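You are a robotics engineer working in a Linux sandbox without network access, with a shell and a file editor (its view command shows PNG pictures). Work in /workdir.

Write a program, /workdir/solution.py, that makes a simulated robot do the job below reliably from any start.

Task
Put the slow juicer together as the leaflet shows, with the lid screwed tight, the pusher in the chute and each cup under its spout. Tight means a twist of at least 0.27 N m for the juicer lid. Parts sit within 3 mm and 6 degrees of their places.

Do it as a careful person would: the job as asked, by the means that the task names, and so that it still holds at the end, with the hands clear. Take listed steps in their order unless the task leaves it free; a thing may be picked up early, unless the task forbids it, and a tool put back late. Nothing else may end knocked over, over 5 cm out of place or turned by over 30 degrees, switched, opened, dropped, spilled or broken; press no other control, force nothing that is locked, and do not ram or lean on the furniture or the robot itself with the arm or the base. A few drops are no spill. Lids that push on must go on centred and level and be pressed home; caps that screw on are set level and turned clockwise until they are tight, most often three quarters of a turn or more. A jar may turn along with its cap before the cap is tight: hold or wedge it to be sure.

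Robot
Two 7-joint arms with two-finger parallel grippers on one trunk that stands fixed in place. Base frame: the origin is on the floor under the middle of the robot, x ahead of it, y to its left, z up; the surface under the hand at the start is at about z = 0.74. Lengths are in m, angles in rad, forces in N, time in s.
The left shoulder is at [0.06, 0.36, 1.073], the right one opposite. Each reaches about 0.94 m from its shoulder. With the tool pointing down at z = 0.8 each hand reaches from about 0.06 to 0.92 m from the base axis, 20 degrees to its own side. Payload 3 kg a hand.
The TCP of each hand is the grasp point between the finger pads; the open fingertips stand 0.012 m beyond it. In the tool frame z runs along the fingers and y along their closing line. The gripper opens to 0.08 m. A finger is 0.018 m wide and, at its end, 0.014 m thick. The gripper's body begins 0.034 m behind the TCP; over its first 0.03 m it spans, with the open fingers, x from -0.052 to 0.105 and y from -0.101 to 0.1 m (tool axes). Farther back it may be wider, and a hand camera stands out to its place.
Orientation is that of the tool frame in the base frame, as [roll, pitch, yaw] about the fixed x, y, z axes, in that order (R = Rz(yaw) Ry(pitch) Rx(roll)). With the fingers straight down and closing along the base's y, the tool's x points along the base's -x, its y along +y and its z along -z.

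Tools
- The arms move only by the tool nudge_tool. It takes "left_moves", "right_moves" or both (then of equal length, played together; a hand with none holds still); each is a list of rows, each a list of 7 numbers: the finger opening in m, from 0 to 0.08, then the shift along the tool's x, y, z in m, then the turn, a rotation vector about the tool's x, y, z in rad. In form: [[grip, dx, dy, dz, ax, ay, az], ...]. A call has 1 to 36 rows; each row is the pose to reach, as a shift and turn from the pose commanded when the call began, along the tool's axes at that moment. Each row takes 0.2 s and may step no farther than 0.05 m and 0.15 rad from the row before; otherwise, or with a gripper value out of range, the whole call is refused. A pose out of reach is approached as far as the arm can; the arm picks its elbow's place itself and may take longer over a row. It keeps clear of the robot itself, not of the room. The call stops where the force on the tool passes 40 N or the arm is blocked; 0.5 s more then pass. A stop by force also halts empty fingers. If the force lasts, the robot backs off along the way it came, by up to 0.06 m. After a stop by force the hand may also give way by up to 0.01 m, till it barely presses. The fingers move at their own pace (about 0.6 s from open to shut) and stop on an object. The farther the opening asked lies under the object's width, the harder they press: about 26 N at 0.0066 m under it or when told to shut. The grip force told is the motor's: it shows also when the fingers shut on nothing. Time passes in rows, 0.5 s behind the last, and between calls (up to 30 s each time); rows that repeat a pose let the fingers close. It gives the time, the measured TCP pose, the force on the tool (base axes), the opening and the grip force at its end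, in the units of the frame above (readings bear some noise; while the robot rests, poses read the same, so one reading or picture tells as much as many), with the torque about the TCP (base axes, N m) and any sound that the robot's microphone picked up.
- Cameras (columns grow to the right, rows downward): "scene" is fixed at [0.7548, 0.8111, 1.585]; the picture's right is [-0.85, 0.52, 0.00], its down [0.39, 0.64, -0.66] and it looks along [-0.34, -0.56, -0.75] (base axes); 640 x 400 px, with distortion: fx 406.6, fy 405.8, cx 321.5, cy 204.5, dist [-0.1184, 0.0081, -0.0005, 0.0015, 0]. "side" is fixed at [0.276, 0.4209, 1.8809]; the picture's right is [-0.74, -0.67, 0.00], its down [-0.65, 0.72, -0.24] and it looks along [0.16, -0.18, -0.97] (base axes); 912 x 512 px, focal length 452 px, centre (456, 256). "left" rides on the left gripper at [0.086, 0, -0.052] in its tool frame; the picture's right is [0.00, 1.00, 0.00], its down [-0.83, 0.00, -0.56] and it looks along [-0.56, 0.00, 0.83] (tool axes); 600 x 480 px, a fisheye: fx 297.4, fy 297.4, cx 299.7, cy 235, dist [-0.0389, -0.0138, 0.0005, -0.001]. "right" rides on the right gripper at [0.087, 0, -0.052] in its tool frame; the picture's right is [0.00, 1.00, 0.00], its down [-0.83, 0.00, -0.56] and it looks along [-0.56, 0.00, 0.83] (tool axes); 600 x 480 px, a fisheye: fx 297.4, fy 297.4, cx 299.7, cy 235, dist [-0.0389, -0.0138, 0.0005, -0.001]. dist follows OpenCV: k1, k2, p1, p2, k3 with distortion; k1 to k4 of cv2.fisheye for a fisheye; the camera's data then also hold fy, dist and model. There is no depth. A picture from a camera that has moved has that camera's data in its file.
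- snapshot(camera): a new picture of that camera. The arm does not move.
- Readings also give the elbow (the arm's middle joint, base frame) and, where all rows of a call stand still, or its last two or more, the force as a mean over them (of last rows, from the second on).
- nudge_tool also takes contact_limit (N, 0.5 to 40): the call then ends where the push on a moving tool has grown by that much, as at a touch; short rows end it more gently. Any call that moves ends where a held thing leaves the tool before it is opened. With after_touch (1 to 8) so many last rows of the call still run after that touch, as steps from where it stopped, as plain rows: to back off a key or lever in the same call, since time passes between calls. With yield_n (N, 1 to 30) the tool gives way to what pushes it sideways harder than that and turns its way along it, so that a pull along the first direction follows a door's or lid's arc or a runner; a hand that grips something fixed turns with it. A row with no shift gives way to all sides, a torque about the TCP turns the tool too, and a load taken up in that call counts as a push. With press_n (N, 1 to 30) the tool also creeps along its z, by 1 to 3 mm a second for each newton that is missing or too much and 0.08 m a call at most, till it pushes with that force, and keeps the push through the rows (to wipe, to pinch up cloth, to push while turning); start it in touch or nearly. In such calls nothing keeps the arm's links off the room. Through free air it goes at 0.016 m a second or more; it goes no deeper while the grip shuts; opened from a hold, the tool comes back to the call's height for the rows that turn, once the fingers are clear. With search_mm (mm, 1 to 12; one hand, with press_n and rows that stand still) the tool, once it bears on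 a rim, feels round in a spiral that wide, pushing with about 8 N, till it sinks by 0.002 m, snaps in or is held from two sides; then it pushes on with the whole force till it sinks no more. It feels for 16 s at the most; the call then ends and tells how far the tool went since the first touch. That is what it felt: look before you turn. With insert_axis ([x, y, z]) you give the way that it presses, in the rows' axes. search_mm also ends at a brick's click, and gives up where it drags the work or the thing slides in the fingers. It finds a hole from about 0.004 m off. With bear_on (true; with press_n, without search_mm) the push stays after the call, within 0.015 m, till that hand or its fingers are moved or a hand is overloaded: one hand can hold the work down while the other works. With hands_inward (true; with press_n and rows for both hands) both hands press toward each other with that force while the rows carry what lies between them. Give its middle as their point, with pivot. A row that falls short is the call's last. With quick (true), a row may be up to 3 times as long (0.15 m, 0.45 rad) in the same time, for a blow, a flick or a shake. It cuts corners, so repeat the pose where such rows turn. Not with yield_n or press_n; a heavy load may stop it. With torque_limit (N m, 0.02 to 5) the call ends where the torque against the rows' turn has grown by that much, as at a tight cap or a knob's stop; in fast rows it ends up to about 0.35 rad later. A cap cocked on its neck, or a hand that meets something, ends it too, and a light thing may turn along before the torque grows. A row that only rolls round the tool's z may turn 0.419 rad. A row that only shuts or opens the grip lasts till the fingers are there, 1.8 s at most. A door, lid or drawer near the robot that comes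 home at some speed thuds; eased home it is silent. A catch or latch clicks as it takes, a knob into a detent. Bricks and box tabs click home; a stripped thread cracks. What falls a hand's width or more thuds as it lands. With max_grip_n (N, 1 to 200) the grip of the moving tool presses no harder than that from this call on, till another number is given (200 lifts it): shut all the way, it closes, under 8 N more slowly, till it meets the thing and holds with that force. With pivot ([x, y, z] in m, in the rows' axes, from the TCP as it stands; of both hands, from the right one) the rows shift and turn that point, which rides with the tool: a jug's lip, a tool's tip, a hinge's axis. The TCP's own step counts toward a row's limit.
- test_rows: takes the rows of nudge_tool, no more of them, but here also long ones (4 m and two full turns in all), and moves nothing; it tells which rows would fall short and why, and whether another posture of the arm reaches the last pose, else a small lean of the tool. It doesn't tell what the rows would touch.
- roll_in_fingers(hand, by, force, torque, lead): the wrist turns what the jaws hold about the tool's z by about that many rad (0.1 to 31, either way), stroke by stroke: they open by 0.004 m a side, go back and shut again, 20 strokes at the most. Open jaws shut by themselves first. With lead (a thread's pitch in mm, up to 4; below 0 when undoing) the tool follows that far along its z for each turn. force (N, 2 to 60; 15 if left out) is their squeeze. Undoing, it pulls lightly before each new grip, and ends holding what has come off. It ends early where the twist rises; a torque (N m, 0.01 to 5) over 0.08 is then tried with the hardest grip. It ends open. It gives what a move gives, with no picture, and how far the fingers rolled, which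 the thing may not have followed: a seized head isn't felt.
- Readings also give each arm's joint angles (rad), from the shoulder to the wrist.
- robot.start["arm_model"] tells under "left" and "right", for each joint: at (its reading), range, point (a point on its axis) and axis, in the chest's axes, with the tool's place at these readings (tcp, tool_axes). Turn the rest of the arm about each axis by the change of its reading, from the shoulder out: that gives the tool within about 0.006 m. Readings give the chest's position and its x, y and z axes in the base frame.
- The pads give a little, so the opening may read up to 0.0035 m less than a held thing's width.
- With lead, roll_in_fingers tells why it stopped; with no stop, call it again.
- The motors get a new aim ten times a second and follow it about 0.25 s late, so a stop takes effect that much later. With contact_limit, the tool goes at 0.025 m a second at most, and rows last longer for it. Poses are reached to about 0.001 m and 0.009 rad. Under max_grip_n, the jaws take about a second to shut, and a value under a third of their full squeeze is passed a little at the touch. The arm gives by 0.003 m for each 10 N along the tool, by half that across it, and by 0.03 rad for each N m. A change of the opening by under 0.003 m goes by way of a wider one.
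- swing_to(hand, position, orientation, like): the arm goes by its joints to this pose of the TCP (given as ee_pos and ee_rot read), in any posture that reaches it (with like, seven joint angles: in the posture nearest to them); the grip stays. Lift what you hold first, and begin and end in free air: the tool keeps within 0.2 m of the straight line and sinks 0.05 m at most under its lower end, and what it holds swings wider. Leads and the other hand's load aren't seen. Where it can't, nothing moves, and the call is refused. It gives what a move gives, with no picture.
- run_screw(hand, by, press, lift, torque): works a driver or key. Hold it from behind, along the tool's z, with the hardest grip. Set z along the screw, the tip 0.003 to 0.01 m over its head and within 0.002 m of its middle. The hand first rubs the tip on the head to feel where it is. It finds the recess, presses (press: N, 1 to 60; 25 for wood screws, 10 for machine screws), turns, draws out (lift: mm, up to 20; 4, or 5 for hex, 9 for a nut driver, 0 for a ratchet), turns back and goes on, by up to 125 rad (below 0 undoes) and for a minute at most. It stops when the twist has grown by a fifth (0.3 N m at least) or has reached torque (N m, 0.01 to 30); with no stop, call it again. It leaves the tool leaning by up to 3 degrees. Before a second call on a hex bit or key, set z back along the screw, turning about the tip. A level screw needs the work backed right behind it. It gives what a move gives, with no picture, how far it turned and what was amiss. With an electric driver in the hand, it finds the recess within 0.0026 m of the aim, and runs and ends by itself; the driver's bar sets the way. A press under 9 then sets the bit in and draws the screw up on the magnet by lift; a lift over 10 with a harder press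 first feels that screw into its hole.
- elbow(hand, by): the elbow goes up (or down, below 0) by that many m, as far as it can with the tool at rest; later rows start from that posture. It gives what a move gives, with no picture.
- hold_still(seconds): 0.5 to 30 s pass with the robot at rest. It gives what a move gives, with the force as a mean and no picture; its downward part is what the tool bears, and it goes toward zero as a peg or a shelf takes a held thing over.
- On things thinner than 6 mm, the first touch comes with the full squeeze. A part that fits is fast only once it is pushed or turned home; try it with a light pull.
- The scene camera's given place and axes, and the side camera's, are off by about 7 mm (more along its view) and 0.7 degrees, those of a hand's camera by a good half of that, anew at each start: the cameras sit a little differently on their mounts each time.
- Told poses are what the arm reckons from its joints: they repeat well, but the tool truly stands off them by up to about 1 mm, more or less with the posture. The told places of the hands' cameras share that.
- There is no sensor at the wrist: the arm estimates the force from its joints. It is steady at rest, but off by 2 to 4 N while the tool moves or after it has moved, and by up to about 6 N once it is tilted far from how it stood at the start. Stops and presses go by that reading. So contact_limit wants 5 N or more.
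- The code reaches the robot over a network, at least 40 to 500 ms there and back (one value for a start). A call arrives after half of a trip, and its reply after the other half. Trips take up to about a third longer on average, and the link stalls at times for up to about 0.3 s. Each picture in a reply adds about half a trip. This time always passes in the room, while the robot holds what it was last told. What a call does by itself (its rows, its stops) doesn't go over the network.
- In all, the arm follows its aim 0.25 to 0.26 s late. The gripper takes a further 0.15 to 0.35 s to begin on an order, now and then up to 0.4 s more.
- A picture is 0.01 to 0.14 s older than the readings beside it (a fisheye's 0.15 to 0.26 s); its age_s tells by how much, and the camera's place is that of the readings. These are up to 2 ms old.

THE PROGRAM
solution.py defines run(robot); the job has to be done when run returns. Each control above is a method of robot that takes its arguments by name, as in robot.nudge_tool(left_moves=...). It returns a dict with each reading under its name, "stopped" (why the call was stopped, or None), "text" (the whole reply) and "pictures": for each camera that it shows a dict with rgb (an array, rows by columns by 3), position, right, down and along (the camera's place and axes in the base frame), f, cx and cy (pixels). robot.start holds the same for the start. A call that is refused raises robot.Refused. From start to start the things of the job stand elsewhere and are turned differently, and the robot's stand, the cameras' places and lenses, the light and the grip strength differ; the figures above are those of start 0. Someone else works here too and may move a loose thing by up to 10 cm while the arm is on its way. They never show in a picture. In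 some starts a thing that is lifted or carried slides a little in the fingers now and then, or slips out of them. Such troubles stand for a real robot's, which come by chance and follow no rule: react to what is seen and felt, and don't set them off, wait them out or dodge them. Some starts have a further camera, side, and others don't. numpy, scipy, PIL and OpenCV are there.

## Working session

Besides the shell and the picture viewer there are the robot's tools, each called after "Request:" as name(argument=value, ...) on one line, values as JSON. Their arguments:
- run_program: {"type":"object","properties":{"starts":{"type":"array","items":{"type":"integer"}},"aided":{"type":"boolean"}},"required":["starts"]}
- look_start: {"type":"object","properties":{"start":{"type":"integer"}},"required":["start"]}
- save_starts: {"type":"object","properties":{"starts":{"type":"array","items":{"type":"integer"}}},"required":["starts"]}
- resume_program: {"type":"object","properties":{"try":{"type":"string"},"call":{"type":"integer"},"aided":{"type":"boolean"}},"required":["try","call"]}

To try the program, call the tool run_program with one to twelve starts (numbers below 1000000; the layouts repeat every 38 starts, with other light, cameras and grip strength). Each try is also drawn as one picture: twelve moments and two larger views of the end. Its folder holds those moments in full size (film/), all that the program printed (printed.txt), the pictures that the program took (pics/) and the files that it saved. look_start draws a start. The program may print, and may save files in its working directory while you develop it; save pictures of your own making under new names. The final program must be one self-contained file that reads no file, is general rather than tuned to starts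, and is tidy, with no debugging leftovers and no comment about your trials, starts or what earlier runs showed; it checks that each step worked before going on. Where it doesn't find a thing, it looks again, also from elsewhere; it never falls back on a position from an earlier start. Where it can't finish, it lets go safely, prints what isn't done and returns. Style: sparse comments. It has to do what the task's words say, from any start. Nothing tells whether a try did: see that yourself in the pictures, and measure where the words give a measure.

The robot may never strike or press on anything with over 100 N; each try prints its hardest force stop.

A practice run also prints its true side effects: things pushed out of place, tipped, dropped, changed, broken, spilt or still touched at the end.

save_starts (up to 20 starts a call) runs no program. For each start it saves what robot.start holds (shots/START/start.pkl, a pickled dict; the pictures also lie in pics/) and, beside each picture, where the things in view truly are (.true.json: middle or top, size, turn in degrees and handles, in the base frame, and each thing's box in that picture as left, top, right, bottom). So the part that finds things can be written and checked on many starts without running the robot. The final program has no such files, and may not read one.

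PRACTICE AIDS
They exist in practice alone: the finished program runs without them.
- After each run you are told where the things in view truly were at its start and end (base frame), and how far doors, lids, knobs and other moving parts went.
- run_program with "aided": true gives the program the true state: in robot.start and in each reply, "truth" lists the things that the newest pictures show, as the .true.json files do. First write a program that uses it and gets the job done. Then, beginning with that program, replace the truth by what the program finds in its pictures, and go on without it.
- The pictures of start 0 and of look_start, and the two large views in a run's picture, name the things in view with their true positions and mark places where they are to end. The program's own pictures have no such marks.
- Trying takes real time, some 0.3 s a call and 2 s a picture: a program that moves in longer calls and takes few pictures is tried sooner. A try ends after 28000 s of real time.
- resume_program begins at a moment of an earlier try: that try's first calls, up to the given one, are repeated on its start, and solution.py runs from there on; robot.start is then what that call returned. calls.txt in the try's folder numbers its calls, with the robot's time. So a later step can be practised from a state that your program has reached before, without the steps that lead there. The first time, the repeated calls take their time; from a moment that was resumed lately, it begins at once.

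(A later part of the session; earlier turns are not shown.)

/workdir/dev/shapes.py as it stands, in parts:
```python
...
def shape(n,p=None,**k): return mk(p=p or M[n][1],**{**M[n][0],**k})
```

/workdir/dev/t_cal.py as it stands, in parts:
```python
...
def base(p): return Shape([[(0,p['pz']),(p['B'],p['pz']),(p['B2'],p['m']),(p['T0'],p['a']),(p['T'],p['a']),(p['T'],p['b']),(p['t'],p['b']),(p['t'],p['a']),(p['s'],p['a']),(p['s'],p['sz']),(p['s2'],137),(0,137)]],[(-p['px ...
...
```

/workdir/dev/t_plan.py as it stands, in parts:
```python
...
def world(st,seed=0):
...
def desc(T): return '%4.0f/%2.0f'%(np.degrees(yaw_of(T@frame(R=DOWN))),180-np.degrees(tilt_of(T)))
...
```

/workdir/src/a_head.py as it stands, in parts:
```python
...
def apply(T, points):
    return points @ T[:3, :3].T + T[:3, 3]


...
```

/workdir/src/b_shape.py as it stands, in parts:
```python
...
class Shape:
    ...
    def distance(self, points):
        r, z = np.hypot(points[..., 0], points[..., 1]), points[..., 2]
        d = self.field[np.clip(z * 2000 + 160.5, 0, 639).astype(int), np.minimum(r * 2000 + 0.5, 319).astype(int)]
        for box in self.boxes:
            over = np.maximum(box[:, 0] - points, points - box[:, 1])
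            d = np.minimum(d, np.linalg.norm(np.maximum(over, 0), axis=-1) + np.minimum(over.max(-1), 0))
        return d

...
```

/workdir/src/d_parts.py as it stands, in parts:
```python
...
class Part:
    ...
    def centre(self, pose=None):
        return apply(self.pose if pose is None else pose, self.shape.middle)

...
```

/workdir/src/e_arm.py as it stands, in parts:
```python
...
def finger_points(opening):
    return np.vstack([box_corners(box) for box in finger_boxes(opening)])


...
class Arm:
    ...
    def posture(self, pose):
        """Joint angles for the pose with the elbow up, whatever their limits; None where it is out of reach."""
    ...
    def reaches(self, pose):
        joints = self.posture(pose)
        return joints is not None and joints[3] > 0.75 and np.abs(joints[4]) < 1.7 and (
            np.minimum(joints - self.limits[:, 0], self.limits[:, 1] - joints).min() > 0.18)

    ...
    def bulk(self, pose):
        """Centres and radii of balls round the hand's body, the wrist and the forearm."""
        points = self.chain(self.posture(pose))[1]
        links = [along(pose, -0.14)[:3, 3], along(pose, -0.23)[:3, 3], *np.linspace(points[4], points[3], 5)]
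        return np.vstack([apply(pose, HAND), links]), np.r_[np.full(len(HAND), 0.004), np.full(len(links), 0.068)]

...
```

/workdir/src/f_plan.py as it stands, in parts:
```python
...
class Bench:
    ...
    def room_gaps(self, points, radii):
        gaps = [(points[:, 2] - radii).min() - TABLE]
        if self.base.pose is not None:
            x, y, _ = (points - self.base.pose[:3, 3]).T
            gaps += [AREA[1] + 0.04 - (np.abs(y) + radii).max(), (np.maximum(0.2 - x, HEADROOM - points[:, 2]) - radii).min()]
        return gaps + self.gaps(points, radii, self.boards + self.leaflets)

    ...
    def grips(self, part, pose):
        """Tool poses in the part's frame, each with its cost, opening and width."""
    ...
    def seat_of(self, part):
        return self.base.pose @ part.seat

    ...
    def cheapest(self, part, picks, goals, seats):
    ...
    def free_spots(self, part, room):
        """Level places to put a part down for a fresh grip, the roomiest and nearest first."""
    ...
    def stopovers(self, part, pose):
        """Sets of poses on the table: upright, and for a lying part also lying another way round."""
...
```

```bash
cd /workdir; ls src; wc -l src/*; cat > dev/t_why.py <<'E'
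from t_plan import *
for st,name in ((1,'auger'),(3,'auger'),(3,'pulp cup')):
    J=world(st); p=J.named[name]
    for q in J.parts:
        if q is p: break
        q.pose=J.seat_of(q); J.seated.append(q)
    print(st,name,'centre',p.centre(),'axis',p.pose[:3,2],'base',J.base.pose[:3,3])
    picks=J.picks(p,p.pose); print(' picks',len(picks),[(k.arm.side[0],round(float(k.cost),1),desc(p.pose@k.grip)) for k in picks[:6]])
    arm=J.arms[1]
    if not picks:
        for cost,grip,opening,width in list(J.grips(p,p.pose))[:24]:
            T=p.pose@grip; q=arm.posture(T)
            if q is None: print('  ',desc(T),'no ik'); continue
            body,r=arm.bulk(T); tips=apply(T,finger_points(opening))
            print('  ',desc(T),arm.reaches(T),np.round(q,2),'self %.3f'%p.shape.distance(apply(grip,HAND)).min(),np.round(J.room_gaps(body,r),3),np.round(J.room_gaps(tips,0),3))
    else:
        print(' spots',np.round(J.free_spots(p,p.shape.radius),3).tolist())
        for goals in list(J.stopovers(p,p.pose))[:10]:
            P=J.cheapest(p,picks[:30],goals,False); print('   ',np.round(goals[0][:3,3],2),P and round(float(P.cost),1))
E
python3 dev/t_why.py
```

```text
a_head.py
b_shape.py
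c_view.py
d_parts.py
e_arm.py
f_plan.py
g_job.py
   82 src/a_head.py
   73 src/b_shape.py
  154 src/c_view.py
  212 src/d_parts.py
  160 src/e_arm.py
  147 src/f_plan.py
  359 src/g_job.py
 1187 total
1 auger centre [ 0.464 -0.578  0.768] axis [-0.446 -0.887  0.122] base [ 0.615 -0.05   0.74 ]
 picks 2 [('r', 0.4, '  63/12'), ('r', 0.6, '  63/18')]
 spots [[0.445, -0.09, 0.74], [0.445, -0.17, 0.74], [0.445, -0.01, 0.74], [0.485, -0.43, 0.751], [0.445, 0.07, 0.74], [0.485, -0.35, 0.751], [0.505, -0.27, 0.751], [0.505, 0.17, 0.751]]
    [ 0.44 -0.09  0.74] None
    [ 0.44 -0.17  0.74] None
    [ 0.44 -0.01  0.74] None
    [ 0.48 -0.43  0.75] None
    [0.44 0.07 0.74] None
    [ 0.48 -0.35  0.75] None
    [ 0.5  -0.27  0.75] None
    [0.5  0.17 0.75] None
    [ 0.49 -0.09  0.76] 1.3
    [ 0.47 -0.06  0.76] 1.1
3 auger centre [ 0.598 -0.483  0.768] axis [-0.446 -0.887  0.122] base [0.615 0.05  0.74 ]
 picks 2 [('r', 0.3, '  63/12'), ('r', 0.5, '  63/18')]
 spots [[0.445, 0.01, 0.74], [0.445, -0.07, 0.74], [0.445, 0.09, 0.74], [0.485, -0.19, 0.751], [0.485, -0.27, 0.751], [0.545, -0.33, 0.751], [0.445, 0.17, 0.74], [0.465, -0.35, 0.751]]
    [0.44 0.01 0.74] None
    [ 0.44 -0.07  0.74] None
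    [0.44 0.09 0.74] None
    [ 0.48 -0.19  0.75] None
    [ 0.48 -0.27  0.75] None
    [ 0.55 -0.33  0.75] None
    [0.44 0.17 0.74] None
    [ 0.46 -0.35  0.75] None
    [0.49 0.01 0.76] 1.2
    [0.47 0.04 0.76] 1.0
3 pulp cup centre [ 0.395 -0.362  0.784] axis [-0.242 -0.013  0.97 ] base [0.615 0.05  0.74 ]
 picks 0 []
     50/14 False [-0.05  0.1   0.    3.05 -0.09 -0.26 -0.83] self 0.026 [0.082 0.189 0.393 0.1  ] [0.051 0.237 0.52  0.058]
     68/14 False [-0.05  0.1   0.    3.05 -0.09 -0.26 -1.14] self 0.026 [0.078 0.175 0.393 0.1  ] [0.05  0.253 0.517 0.059]
     86/14 False [-0.05  0.1   0.    3.05 -0.09 -0.26 -1.45] self 0.026 [0.078 0.172 0.393 0.1  ] [0.049 0.272 0.517 0.061]
    104/14 False [-0.05  0.1   0.    3.05 -0.09 -0.26 -1.77] self 0.026 [0.077 0.172 0.393 0.1  ] [0.049 0.261 0.517 0.061]
    122/14 False [-0.05  0.1   0.    3.05 -0.09 -0.26 -2.08] self 0.026 [0.079 0.181 0.393 0.1  ] [0.05  0.243 0.518 0.059]
    140/14 False [-0.05  0.1   0.    3.05 -0.09 -0.26 -2.4 ] self 0.026 [0.083 0.183 0.393 0.1  ] [0.052 0.23  0.52  0.058]
    158/14 False [-0.05  0.1   0.    3.05 -0.09 -0.26 -2.71] self 0.026 [0.088 0.175 0.393 0.1  ] [0.055 0.222 0.524 0.058]
    176/14 False [-0.05  0.1   0.    3.05 -0.09 -0.26 -3.02] self 0.026 [0.095 0.176 0.393 0.1  ] [0.059 0.221 0.528 0.058]
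   -166/14 False [-0.05  0.1   0.    3.05 -0.09 -0.26 -3.34] self 0.026 [0.094 0.174 0.393 0.1  ] [0.058 0.221 0.527 0.058]
   -148/14 False [-0.05  0.1   0.    3.05 -0.09 -0.26 -3.65] self 0.026 [0.087 0.178 0.393 0.1  ] [0.054 0.226 0.523 0.058]
   -130/14 False [-0.05  0.1   0.    3.05 -0.09 -0.26  2.32] self 0.026 [0.082 0.192 0.393 0.1  ] [0.051 0.237 0.52  0.058]
   -112/14 False [-0.05  0.1   0.    3.05 -0.09 -0.26  2.  ] self 0.026 [0.078 0.213 0.393 0.1  ] [0.05  0.253 0.517 0.059]
    -94/14 False [-0.05  0.1   0.    3.05 -0.09 -0.26  1.69] self 0.026 [0.078 0.213 0.393 0.1  ] [0.049 0.272 0.517 0.061]
    -76/14 False [-0.05  0.1   0.    3.05 -0.09 -0.26  1.37] self 0.026 [0.077 0.213 0.393 0.1  ] [0.049 0.261 0.517 0.061]
    -58/14 False [-0.05  0.1   0.    3.05 -0.09 -0.26  1.06] self 0.026 [0.079 0.202 0.393 0.1  ] [0.05  0.243 0.518 0.059]
    -40/14 False [-0.05  0.1   0.    3.05 -0.09 -0.26  0.75] self 0.026 [0.083 0.183 0.393 0.1  ] [0.052 0.23  0.52  0.058]
    -22/14 False [-0.05  0.1   0.    3.05 -0.09 -0.26  0.43] self 0.026 [0.088 0.175 0.393 0.1  ] [0.055 0.222 0.524 0.058]
     -4/14 False [-0.05  0.1   0.    3.05 -0.09 -0.26  0.12] self 0.026 [0.092 0.176 0.393 0.1  ] [0.059 0.221 0.528 0.058]
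     14/14 False [-0.05  0.1   0.    3.05 -0.09 -0.26 -0.2 ] self 0.026 [0.092 0.174 0.393 0.1  ] [0.058 0.221 0.527 0.058]
     32/14 False [-0.05  0.1   0.    3.05 -0.09 -0.26 -0.51] self 0.026 [0.087 0.178 0.393 0.1  ] [0.054 0.226 0.523 0.058]
     51/22 False [-0.29  0.21  0.    3.05 -0.54 -0.49 -0.65] self 0.023 [0.078 0.17  0.409 0.098] [0.052 0.232 0.518 0.058]
     69/21 False [ 0.15  0.09  0.    2.79  2.04  0.15 -3.08] self 0.023 [0.075 0.164 0.4   0.098] [0.05  0.247 0.515 0.06 ]
     87/18 False [ 0.16  0.08  0.    2.82  1.8   0.15 -3.14] self 0.023 [0.075 0.16  0.395 0.098] [0.049 0.266 0.514 0.061]
    105/16 True [ 0.16  0.07  0.    2.84  1.55  0.15 -3.21] self 0.023 [0.077 0.16  0.387 0.097] [0.05  0.255 0.515 0.061]
```

```bash
cd /workdir && ls -la . src dev && cat src/a_head.py src/b_shape.py src/c_view.py
```

```text
.:
total 44
drwxr-xr-x  9 agent agent 4096 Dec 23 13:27 .
drwxr-xr-x 22 root  root  4096 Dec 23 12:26 ..
drwxr-xr-x  2 agent agent 4096 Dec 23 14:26 dev
drwxr-xr-x  2 agent agent 4096 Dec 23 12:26 pics
drwxr-xr-x 15 agent agent 4096 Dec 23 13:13 runs
drwxr-xr-x 22 agent agent 4096 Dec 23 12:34 shots
-rw-r--r--  1 agent agent 4502 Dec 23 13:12 solution.py
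drwxr-xr-x  2 agent agent 4096 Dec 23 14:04 src
drwxr-xr-x  3 agent agent 4096 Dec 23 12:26 start0
drwxr-xr-x  2 agent agent 4096 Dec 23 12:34 v

dev:
total 128
drwxr-xr-x 2 agent agent 4096 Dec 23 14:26 .
drwxr-xr-x 9 agent agent 4096 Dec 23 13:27 ..
-rw-r--r-- 1 agent agent 2206 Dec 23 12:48 ba.py
-rw-r--r-- 1 agent agent 2450 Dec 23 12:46 cal1.py
-rw-r--r-- 1 agent agent 1403 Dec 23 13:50 col.py
-rw-r--r-- 1 agent agent  967 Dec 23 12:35 e1.py
-rw-r--r-- 1 agent agent 1703 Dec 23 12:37 e2.py
-rw-r--r-- 1 agent agent 1633 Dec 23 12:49 e3.py
-rw-r--r-- 1 agent agent 2801 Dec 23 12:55 e4.py
-rw-r--r-- 1 agent agent 1193 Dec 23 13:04 e5.py
-rw-r--r-- 1 agent agent 1619 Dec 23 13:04 e5h.py
-rw-r--r-- 1 agent agent  808 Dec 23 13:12 e6.py
-rw-r--r-- 1 agent agent  293 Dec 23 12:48 eyes003.pkl
-rw-r--r-- 1 agent agent 2231 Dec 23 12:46 fit0.py
-rw-r--r-- 1 agent agent 1582 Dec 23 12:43 geo.py
-rw-r--r-- 1 agent agent  302 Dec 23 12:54 h1.py
-rw-r--r-- 1 agent agent 3917 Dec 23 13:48 joint.pkl
-rw-r--r-- 1 agent agent 3437 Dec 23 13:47 joint.py
-rw-r--r-- 1 agent agent 1898 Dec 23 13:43 lay.py
-rw-r--r-- 1 agent agent 2075 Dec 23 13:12 lib0.py
-rw-r--r-- 1 agent agent  792 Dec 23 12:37 mont.py
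-rw-r--r-- 1 agent agent  781 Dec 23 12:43 s1.py
-rw-r--r-- 1 agent agent 1820 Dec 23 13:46 scan.py
-rw-r--r-- 1 agent agent  983 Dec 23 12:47 shape1.pkl
-rw-r--r-- 1 agent agent 5546 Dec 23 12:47 shape1.py
-rw-r--r-- 1 agent agent 2262 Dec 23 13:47 shapes.py
-rw-r--r-- 1 agent agent 1240 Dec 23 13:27 t_cal.py
-rw-r--r-- 1 agent agent 2058 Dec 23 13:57 t_find.py
-rw-r--r-- 1 agent agent 2153 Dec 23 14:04 t_plan.py
-rw-r--r-- 1 agent agent 1148 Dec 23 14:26 t_why.py
-rw-r--r-- 1 agent agent 1833 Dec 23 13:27 util.py

src:
total 76
drwxr-xr-x 2 agent agent  4096 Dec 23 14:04 .
drwxr-xr-x 9 agent agent  4096 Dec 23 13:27 ..
-rw-r--r-- 1 agent agent  1741 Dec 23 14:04 a_head.py
-rw-r--r-- 1 agent agent  4247 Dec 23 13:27 b_shape.py
-rw-r--r-- 1 agent agent  7895 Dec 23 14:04 c_view.py
-rw-r--r-- 1 agent agent 11537 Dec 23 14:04 d_parts.py
-rw-r--r-- 1 agent agent  7826 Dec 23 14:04 e_arm.py
-rw-r--r-- 1 agent agent  7940 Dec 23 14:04 f_plan.py
-rw-r--r-- 1 agent agent 17066 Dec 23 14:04 g_job.py
"""Assembles the slow juicer: cups, bowl, seal, cage, sieve, auger, lid, pusher.

The hand cameras find each part by fitting its outline; the same fit measures how a part lies in the fingers.
"""
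from collections import namedtuple

import cv2
import numpy as np
from scipy.spatial.transform import Rotation

MM = 0.001
TABLE = 0.74
BOARD = 0.011
UP = np.array([0.0, 0.0, 1.0])
DOWN = np.diag([-1.0, 1.0, -1.0])


# ---------------------------------------------------------------- geometry

def turn(vector):
    return cv2.Rodrigues(np.array(vector, float))[0]


def turn_of(R):
    return Rotation.from_matrix(R).as_rotvec()


def unit(v):
    return v / (np.linalg.norm(v, axis=-1, keepdims=True) + 1e-12)


def wrap(angle, period=2 * np.pi):
    return (angle + period / 2) % period - period / 2


def frame(p=(0, 0, 0), R=np.eye(3)):
    T = np.eye(4)
    T[:3, :3], T[:3, 3] = R, p
    return T


def inverse(T):
    return frame(-T[:3, :3].T @ T[:3, 3], T[:3, :3].T)


def apply(T, points):
    return points @ T[:3, :3].T + T[:3, 3]


def spin(angle):
    return frame(R=turn([0, 0, angle]))


def raised(T, height):
    return frame(T[:3, 3] + UP * height, T[:3, :3])


def along(T, distance):
    return frame(T[:3, 3] + T[:3, 2] * distance, T[:3, :3])


def tilt_of(T):
    return np.arccos(np.clip(T[2, 2], -1, 1))


def yaw_of(T):
    return np.arctan2(T[1, 0] - T[0, 1], T[0, 0] + T[1, 1])


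def pointing(yaw, pitch=0.0):
    return turn([0, 0, yaw]) @ turn([0, -pitch, 0]) @ DOWN


def between(A, B, t):
    R = A[:3, :3] @ turn(t * turn_of(A[:3, :3].T @ B[:3, :3]))
    return frame(A[:3, 3] + t * (B[:3, 3] - A[:3, 3]), R)


def box_corners(box):
    return np.array(np.meshgrid(*np.reshape(box, (3, 2)))).reshape(3, -1).T


# ---------------------------------------------------------------- shapes

class Shape:
    """Turned profiles [(r, z), ...] and boxes (x0, x1, y0, y1, z0, z1), in mm, standing on z = 0."""

    def __init__(self, profiles=(), boxes=(), rings=(), clear=False, pitch=3.0):
        self.profiles = [np.array(p, float) * MM for p in profiles]
        self.boxes = [np.reshape(b, (3, 2)) * MM for b in boxes]
        self.clear, self.pitch = clear, pitch * MM
        self.radius = max([p[:, 0].max() for p in self.profiles], default=0.0)
        self.height = max([p[:, 1].max() for p in self.profiles] + [b[2, 1] for b in self.boxes])
        self.middle = UP * self.height / 2
        self.walls, creases = [], []
        filled = np.zeros((640, 320), np.uint8)
        for p in self.profiles:
            cv2.fillPoly(filled, [np.int32(np.round(p * 2000 + [0, 160]))], 1)
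            step = np.roll(p, -1, 0) - p
            normals = unit(np.c_[step[:, 1], -step[:, 0]])
            for k in np.flatnonzero(p[:, 0] > 0):
                self.walls.append((p[k], step[k], normals[k]))
                creases.append(self._circle(*p[k], normals[k - 1], normals[k]))
        for y, r, z in rings:
            creases.append(self._circle(r * MM, z * MM, [0, 1], [0, -1]) + np.r_[0, y * MM, np.zeros(10)])
        creases += [line for box in self.boxes for line in self._box_lines(box)]
        self.creases = np.vstack(creases)
        outside, inside = (cv2.distanceTransform(m, cv2.DIST_L2, 5) for m in (1 - filled, filled))
        self.field = np.minimum(outside - inside, 400) / 2000

    def _circle(self, r, z, first, second):
        a = np.linspace(0, 2 * np.pi, int(2 * np.pi * r / self.pitch) + 6, endpoint=False)[:, None]
        out = np.hstack([np.cos(a), np.sin(a), 0 * a])
        return np.hstack([out * r + UP * z, np.cross(UP, out)] + [out * n[0] + UP * n[1] for n in (first, second)])

    def _box_lines(self, box):
        for k in range(3):
            i, j = (k + 1) % 3, (k + 2) % 3
            for a, b in ((0, 0), (0, 1), (1, 0), (1, 1)):
                line = np.zeros((max(1, int(np.ptp(box[k]) / self.pitch)), 12))
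                line[:, k] = box[k, 0] + np.ptp(box[k]) * (np.arange(len(line)) + 0.5) / len(line)
                line[:, [i, j, 3 + k, 6 + i, 9 + j]] = box[i, a], box[j, b], 1, 2 * a - 1, 2 * b - 1
                yield line

    def distance(self, points):
        r, z = np.hypot(points[..., 0], points[..., 1]), points[..., 2]
        d = self.field[np.clip(z * 2000 + 160.5, 0, 639).astype(int), np.minimum(r * 2000 + 0.5, 319).astype(int)]
        for box in self.boxes:
            over = np.maximum(box[:, 0] - points, points - box[:, 1])
            d = np.minimum(d, np.linalg.norm(np.maximum(over, 0), axis=-1) + np.minimum(over.max(-1), 0))
        return d

    def outline(self, eye):
        """Points, tangents and weights of the edges that show from this place."""
        points, tangents, first, second = np.split(self.creases, 4, 1)
        facing = [((eye - points) * n).sum(1) > 0 for n in (first, second)]
        weights = np.where(facing[0] != facing[1], 1.0, 0.35 * (facing[0] | self.clear))
        for start, step, (nr, nz) in self.walls:
            count = int(np.linalg.norm(step) / self.pitch)
            cos = (nr * start[0] + nz * (start[1] - eye[2])) / (nr * np.hypot(*eye[:2]) + 1e-12)
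            for side in (-1, 1) if count and abs(cos) < 0.97 else ():
                a = np.arctan2(eye[1], eye[0]) + side * np.arccos(cos)
                plane = np.array([[np.cos(a), np.sin(a), 0], UP])
                line = (start + step * (np.arange(count)[:, None] + 0.5) / count) @ plane
                points, weights = np.vstack([points, line]), np.r_[weights, np.ones(count)]
                tangents = np.vstack([tangents, np.tile(unit(step @ plane), (count, 1))])
        points, tangents, weights = (v[weights > 0] for v in (points, tangents, weights))
        if self.clear:
            return points, tangents, weights
        reach = 0.002 * 1.14 ** np.arange(34)
        sight = points[:, None] + unit(eye - points)[:, None] * reach[:, None]
        shows = self.distance(sight).min(1) > -0.0007
        return points[shows], tangents[shows], weights[shows]


# ---------------------------------------------------------------- pictures

def finger_boxes(opening):
    for side in (-1, 1):
        for x, y0, y1, z0, z1 in ((9, 0, 14, -5, 12), (10, 7, 20, -14, -5), (10.5, 9, 26, -34, -14)):
            y = sorted(side * (opening / 2 + v * MM) for v in (y0, y1))
            yield np.array([-x * MM, x * MM, *y, z0 * MM, z1 * MM])


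class View:
    """A hand camera's picture. The mount is the camera's true pose in its told frame.

    A tone is log brightness, red over green and green over blue, each relative to the table's wood.
    """

    def __init__(self, picture, tool, opening, mount):
        self.told = frame(picture['position'], np.array([picture[k] for k in ('right', 'down', 'along')]).T)
        self.f, self.centre = picture['f'], np.array([picture['cx'], picture['cy']])
        self.lens, self.tool, self.opening = picture['dist'], tool, opening
        rgb = cv2.GaussianBlur(np.float32(picture['rgb']), (0, 0), 0.7)
        level = cv2.GaussianBlur(rgb, (0, 0), 3) + 30
        mix = np.float32([[1 / 3, 1 / 3, 1 / 3], [1, 0, -1], [0.5, -1, 0.5]]).T
        self.slopes = [cv2.Scharr(rgb, -1, *d) / (32 * level) @ mix for d in ((1, 0), (0, 1))]
        self.lit = np.zeros(rgb.shape[:2], np.uint8)
        cv2.circle(self.lit, np.int32(self.centre), int(self.f * 0.98), 1, -1)
        self.noise = 0.012 + 1.2 * np.median(np.linalg.norm(self.slopes[0], axis=2)[self.lit > 0])
        tone = np.log(rgb + 12) @ np.float32([[1 / 3, 1 / 3, 1 / 3], [1, -1, 0], [0, 1, -1]]).T
        warm = tone[(self.lit > 0) & (tone[..., 1] + tone[..., 2] > 0.25)]
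        self.tone = tone - np.median(warm[warm[:, 0] >= np.median(warm[:, 0])], 0) if len(warm) else tone
        self.mount(mount)

    def mount(self, mount):
        self.pose = self.told @ mount
        self.place, self.inward = self.pose[:3, 3], inverse(self.pose)
        hand = np.zeros_like(self.lit)
        for box in finger_boxes(self.opening):
            cv2.fillConvexPoly(hand, cv2.convexHull(np.int32(self.project(apply(self.tool, box_corners(box))))), 1)
        body = np.linspace([0.024, -0.104, -0.034], [0.024, 0.104, -0.034], 20)
        edge = self.project(apply(self.tool, body))
        cv2.fillPoly(hand, [np.int32(np.vstack([edge, edge[[-1, 0]] + [0, 999]]))], 1)
        free = self.lit & (1 - hand)
        self.free = cv2.erode(free, np.ones((5, 5), np.uint8), borderValue=0, borderType=cv2.BORDER_CONSTANT)

    def cover(self, shape, pose):
        hull = cv2.convexHull(np.int32(self.project(apply(pose, shape.creases[:, :3]))))
        cv2.fillConvexPoly(self.free, hull, 0)
        cv2.polylines(self.free, [hull], True, 0, 5)

    def project(self, points):
        q = apply(self.inward, points)
        r = np.hypot(q[..., 0], q[..., 1]) + 1e-9
        a = np.arctan2(r, q[..., 2])
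        k, s = self.lens, np.minimum(a * a, 1.7)
        return self.centre + q[..., :2] * (self.f * a * (1 + s * (k[0] + s * (k[1] + s * (k[2] + s * k[3])))) / r)[..., None]

    def pick(self, image, uv):
        u, v = (np.clip(uv[..., k] + 0.5, 0, image.shape[1 - k] - 1).astype(int) for k in (0, 1))
        return image[v, u]

    def sees(self, points):
        return self.pick(self.free, self.project(points)) > 0

    def sample(self, image, points):
        uv = np.float32(self.project(points))
        return cv2.remap(image, uv[..., 0], uv[..., 1], cv2.INTER_LINEAR), self.pick(self.free, uv)

    def edges(self, shape, pose):
        points, tangents, weights = shape.outline(apply(inverse(pose), self.place))
        keep = self.sees(apply(pose, points))
        return points[keep], tangents[keep], weights[keep]

    def match(self, points, tangents, spread):
        """For each edge point: the way across it (pixels per metre), the offset of the picture's edge, and its support."""
        ray = points - self.place
        across, scale = unit(np.cross(ray, tangents)), self.f / np.linalg.norm(ray, axis=1, keepdims=True)
        uv, shifted, ahead = self.project(np.stack([points, points + across / scale, points + tangents * 1e-4]))
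        t = unit(ahead - uv)
        n = np.c_[-t[:, 1], t[:, 0]]
        n *= ((shifted - uv) * n).sum(1, keepdims=True)
        step = max(0.5, spread / 5)
        s = np.arange(-13, 14) * step
        line = np.float32(uv[:, None] + s[:, None] * n[:, None])
        gx, gy = (cv2.remap(g, line[..., 0], line[..., 1], cv2.INTER_LINEAR) for g in self.slopes)
        tx, ty = np.float32(t.T[:, :, None, None])
        strong, stray = np.linalg.norm(gy * tx - gx * ty, axis=2), np.linalg.norm(gx * tx + gy * ty, axis=2)
        a, b, c = strong[:, :-2], strong[:, 1:-1], strong[:, 2:]
        offset = s[1:-1] + step * 0.5 * (a - c) / np.minimum(a - 2 * b + c, -1e-9)
        power = (np.maximum(b - 1.5 * stray[:, 1:-1], 0) * ((b >= a) & (b > c))) ** 2
        offset = np.where(power > 0, offset, 0)
        weight = power / (power + self.noise ** 2) * np.exp(-0.5 * (offset / spread) ** 2)
        return across * scale, (weight * offset).sum(1) / (weight.sum(1) + 1e-9), weight.max(1)


def nudged(T, step):
    return frame(T[:3, 3] + step[:3], turn(step[3:]) @ T[:3, :3])


def normal_equations(view, edges, pose, spread, pivots):
    points, tangents, weights = edges
    points = apply(pose, points)
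    across, offset, support = view.match(points, tangents @ pose[:3, :3].T, spread)
    J = np.hstack([np.hstack([across, np.cross(points - pivot, across)]) for pivot in pivots])
    weighted = J * (weights * support / (support + 0.15) / (4 + spread ** 2))[:, None]
    return weighted.T @ J, weighted.T @ offset


def fit(shape, pose, views, spreads=(5, 4, 3, 2, 1.5, 1, 1), freedom=(0.02,) * 3 + (0.3,) * 3, axes=np.eye(3)):
    """Moves the shape onto the pictures' edges; freedom says how far it may shift and turn along the axes."""
    basis = np.kron(np.eye(2), axes)
    stiffness = basis @ np.diag(np.array(freedom) ** -2.0) @ basis.T
    centred, gone = pose @ frame(shape.middle), np.zeros(6)
    for k, spread in enumerate(spreads):
        if k % 3 == 0:
            edges = [view.edges(shape, pose) for view in views]
        H, b = stiffness.copy(), -stiffness @ gone
        for view, e in zip(views, edges):
            if len(e[0]):
                dH, db = normal_equations(view, e, pose, spread, [centred[:3, 3]])
                H, b = H + dH, b + db
        step = 1.3 * np.linalg.solve(H, b)
        centred, gone = nudged(centred, step), gone + step
        pose = centred @ frame(-shape.middle)
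    return pose


def support(shape, pose, views):
    """The share of the shape's edges that the pictures confirm."""
    found, total = 0.0, 8.0
    for view in views:
        points, tangents, weights = view.edges(shape, pose)
        if len(points):
            found += weights @ view.match(apply(pose, points), tangents @ pose[:3, :3].T, 1.0)[2]
            total += weights.sum()
    return found / total


def calibrate(shape, pose, views, spreads=(8, 8, 7, 6, 5, 4, 4, 3, 3, 2, 2, 1.5, 1.5, 1, 1, 1, 0.8, 0.8)):
    """Finds the camera's mount and the pose of a standing shape together."""
    stiffness = np.diag(np.array([0.02, 0.02, 0.0004, 0.001, 0.001, 0.1] + [0.005] * 3 + [0.008] * 3) ** -2.0)
    mount, gone = np.eye(4), np.zeros(12)
    for spread in spreads:
        H, b = stiffness.copy(), -stiffness @ gone
        for view in views:
            view.mount(mount)
            dH, db = normal_equations(view, view.edges(shape, pose), pose, spread, [pose[:3, 3], view.place])
            basis = np.kron(np.diag([1, 1, 0, 0]), np.eye(3)) - np.kron(np.diag([0, 0, 1, 1]), view.told[:3, :3])
            H, b = H + basis.T @ dH @ basis, b + basis.T @ db
        step = 1.3 * np.linalg.solve(H, b)
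        pose, mount, gone = nudged(pose, step[:6]), nudged(mount, step[6:]), gone + step
    for view in views:
        view.mount(mount)
    return pose, mount
```

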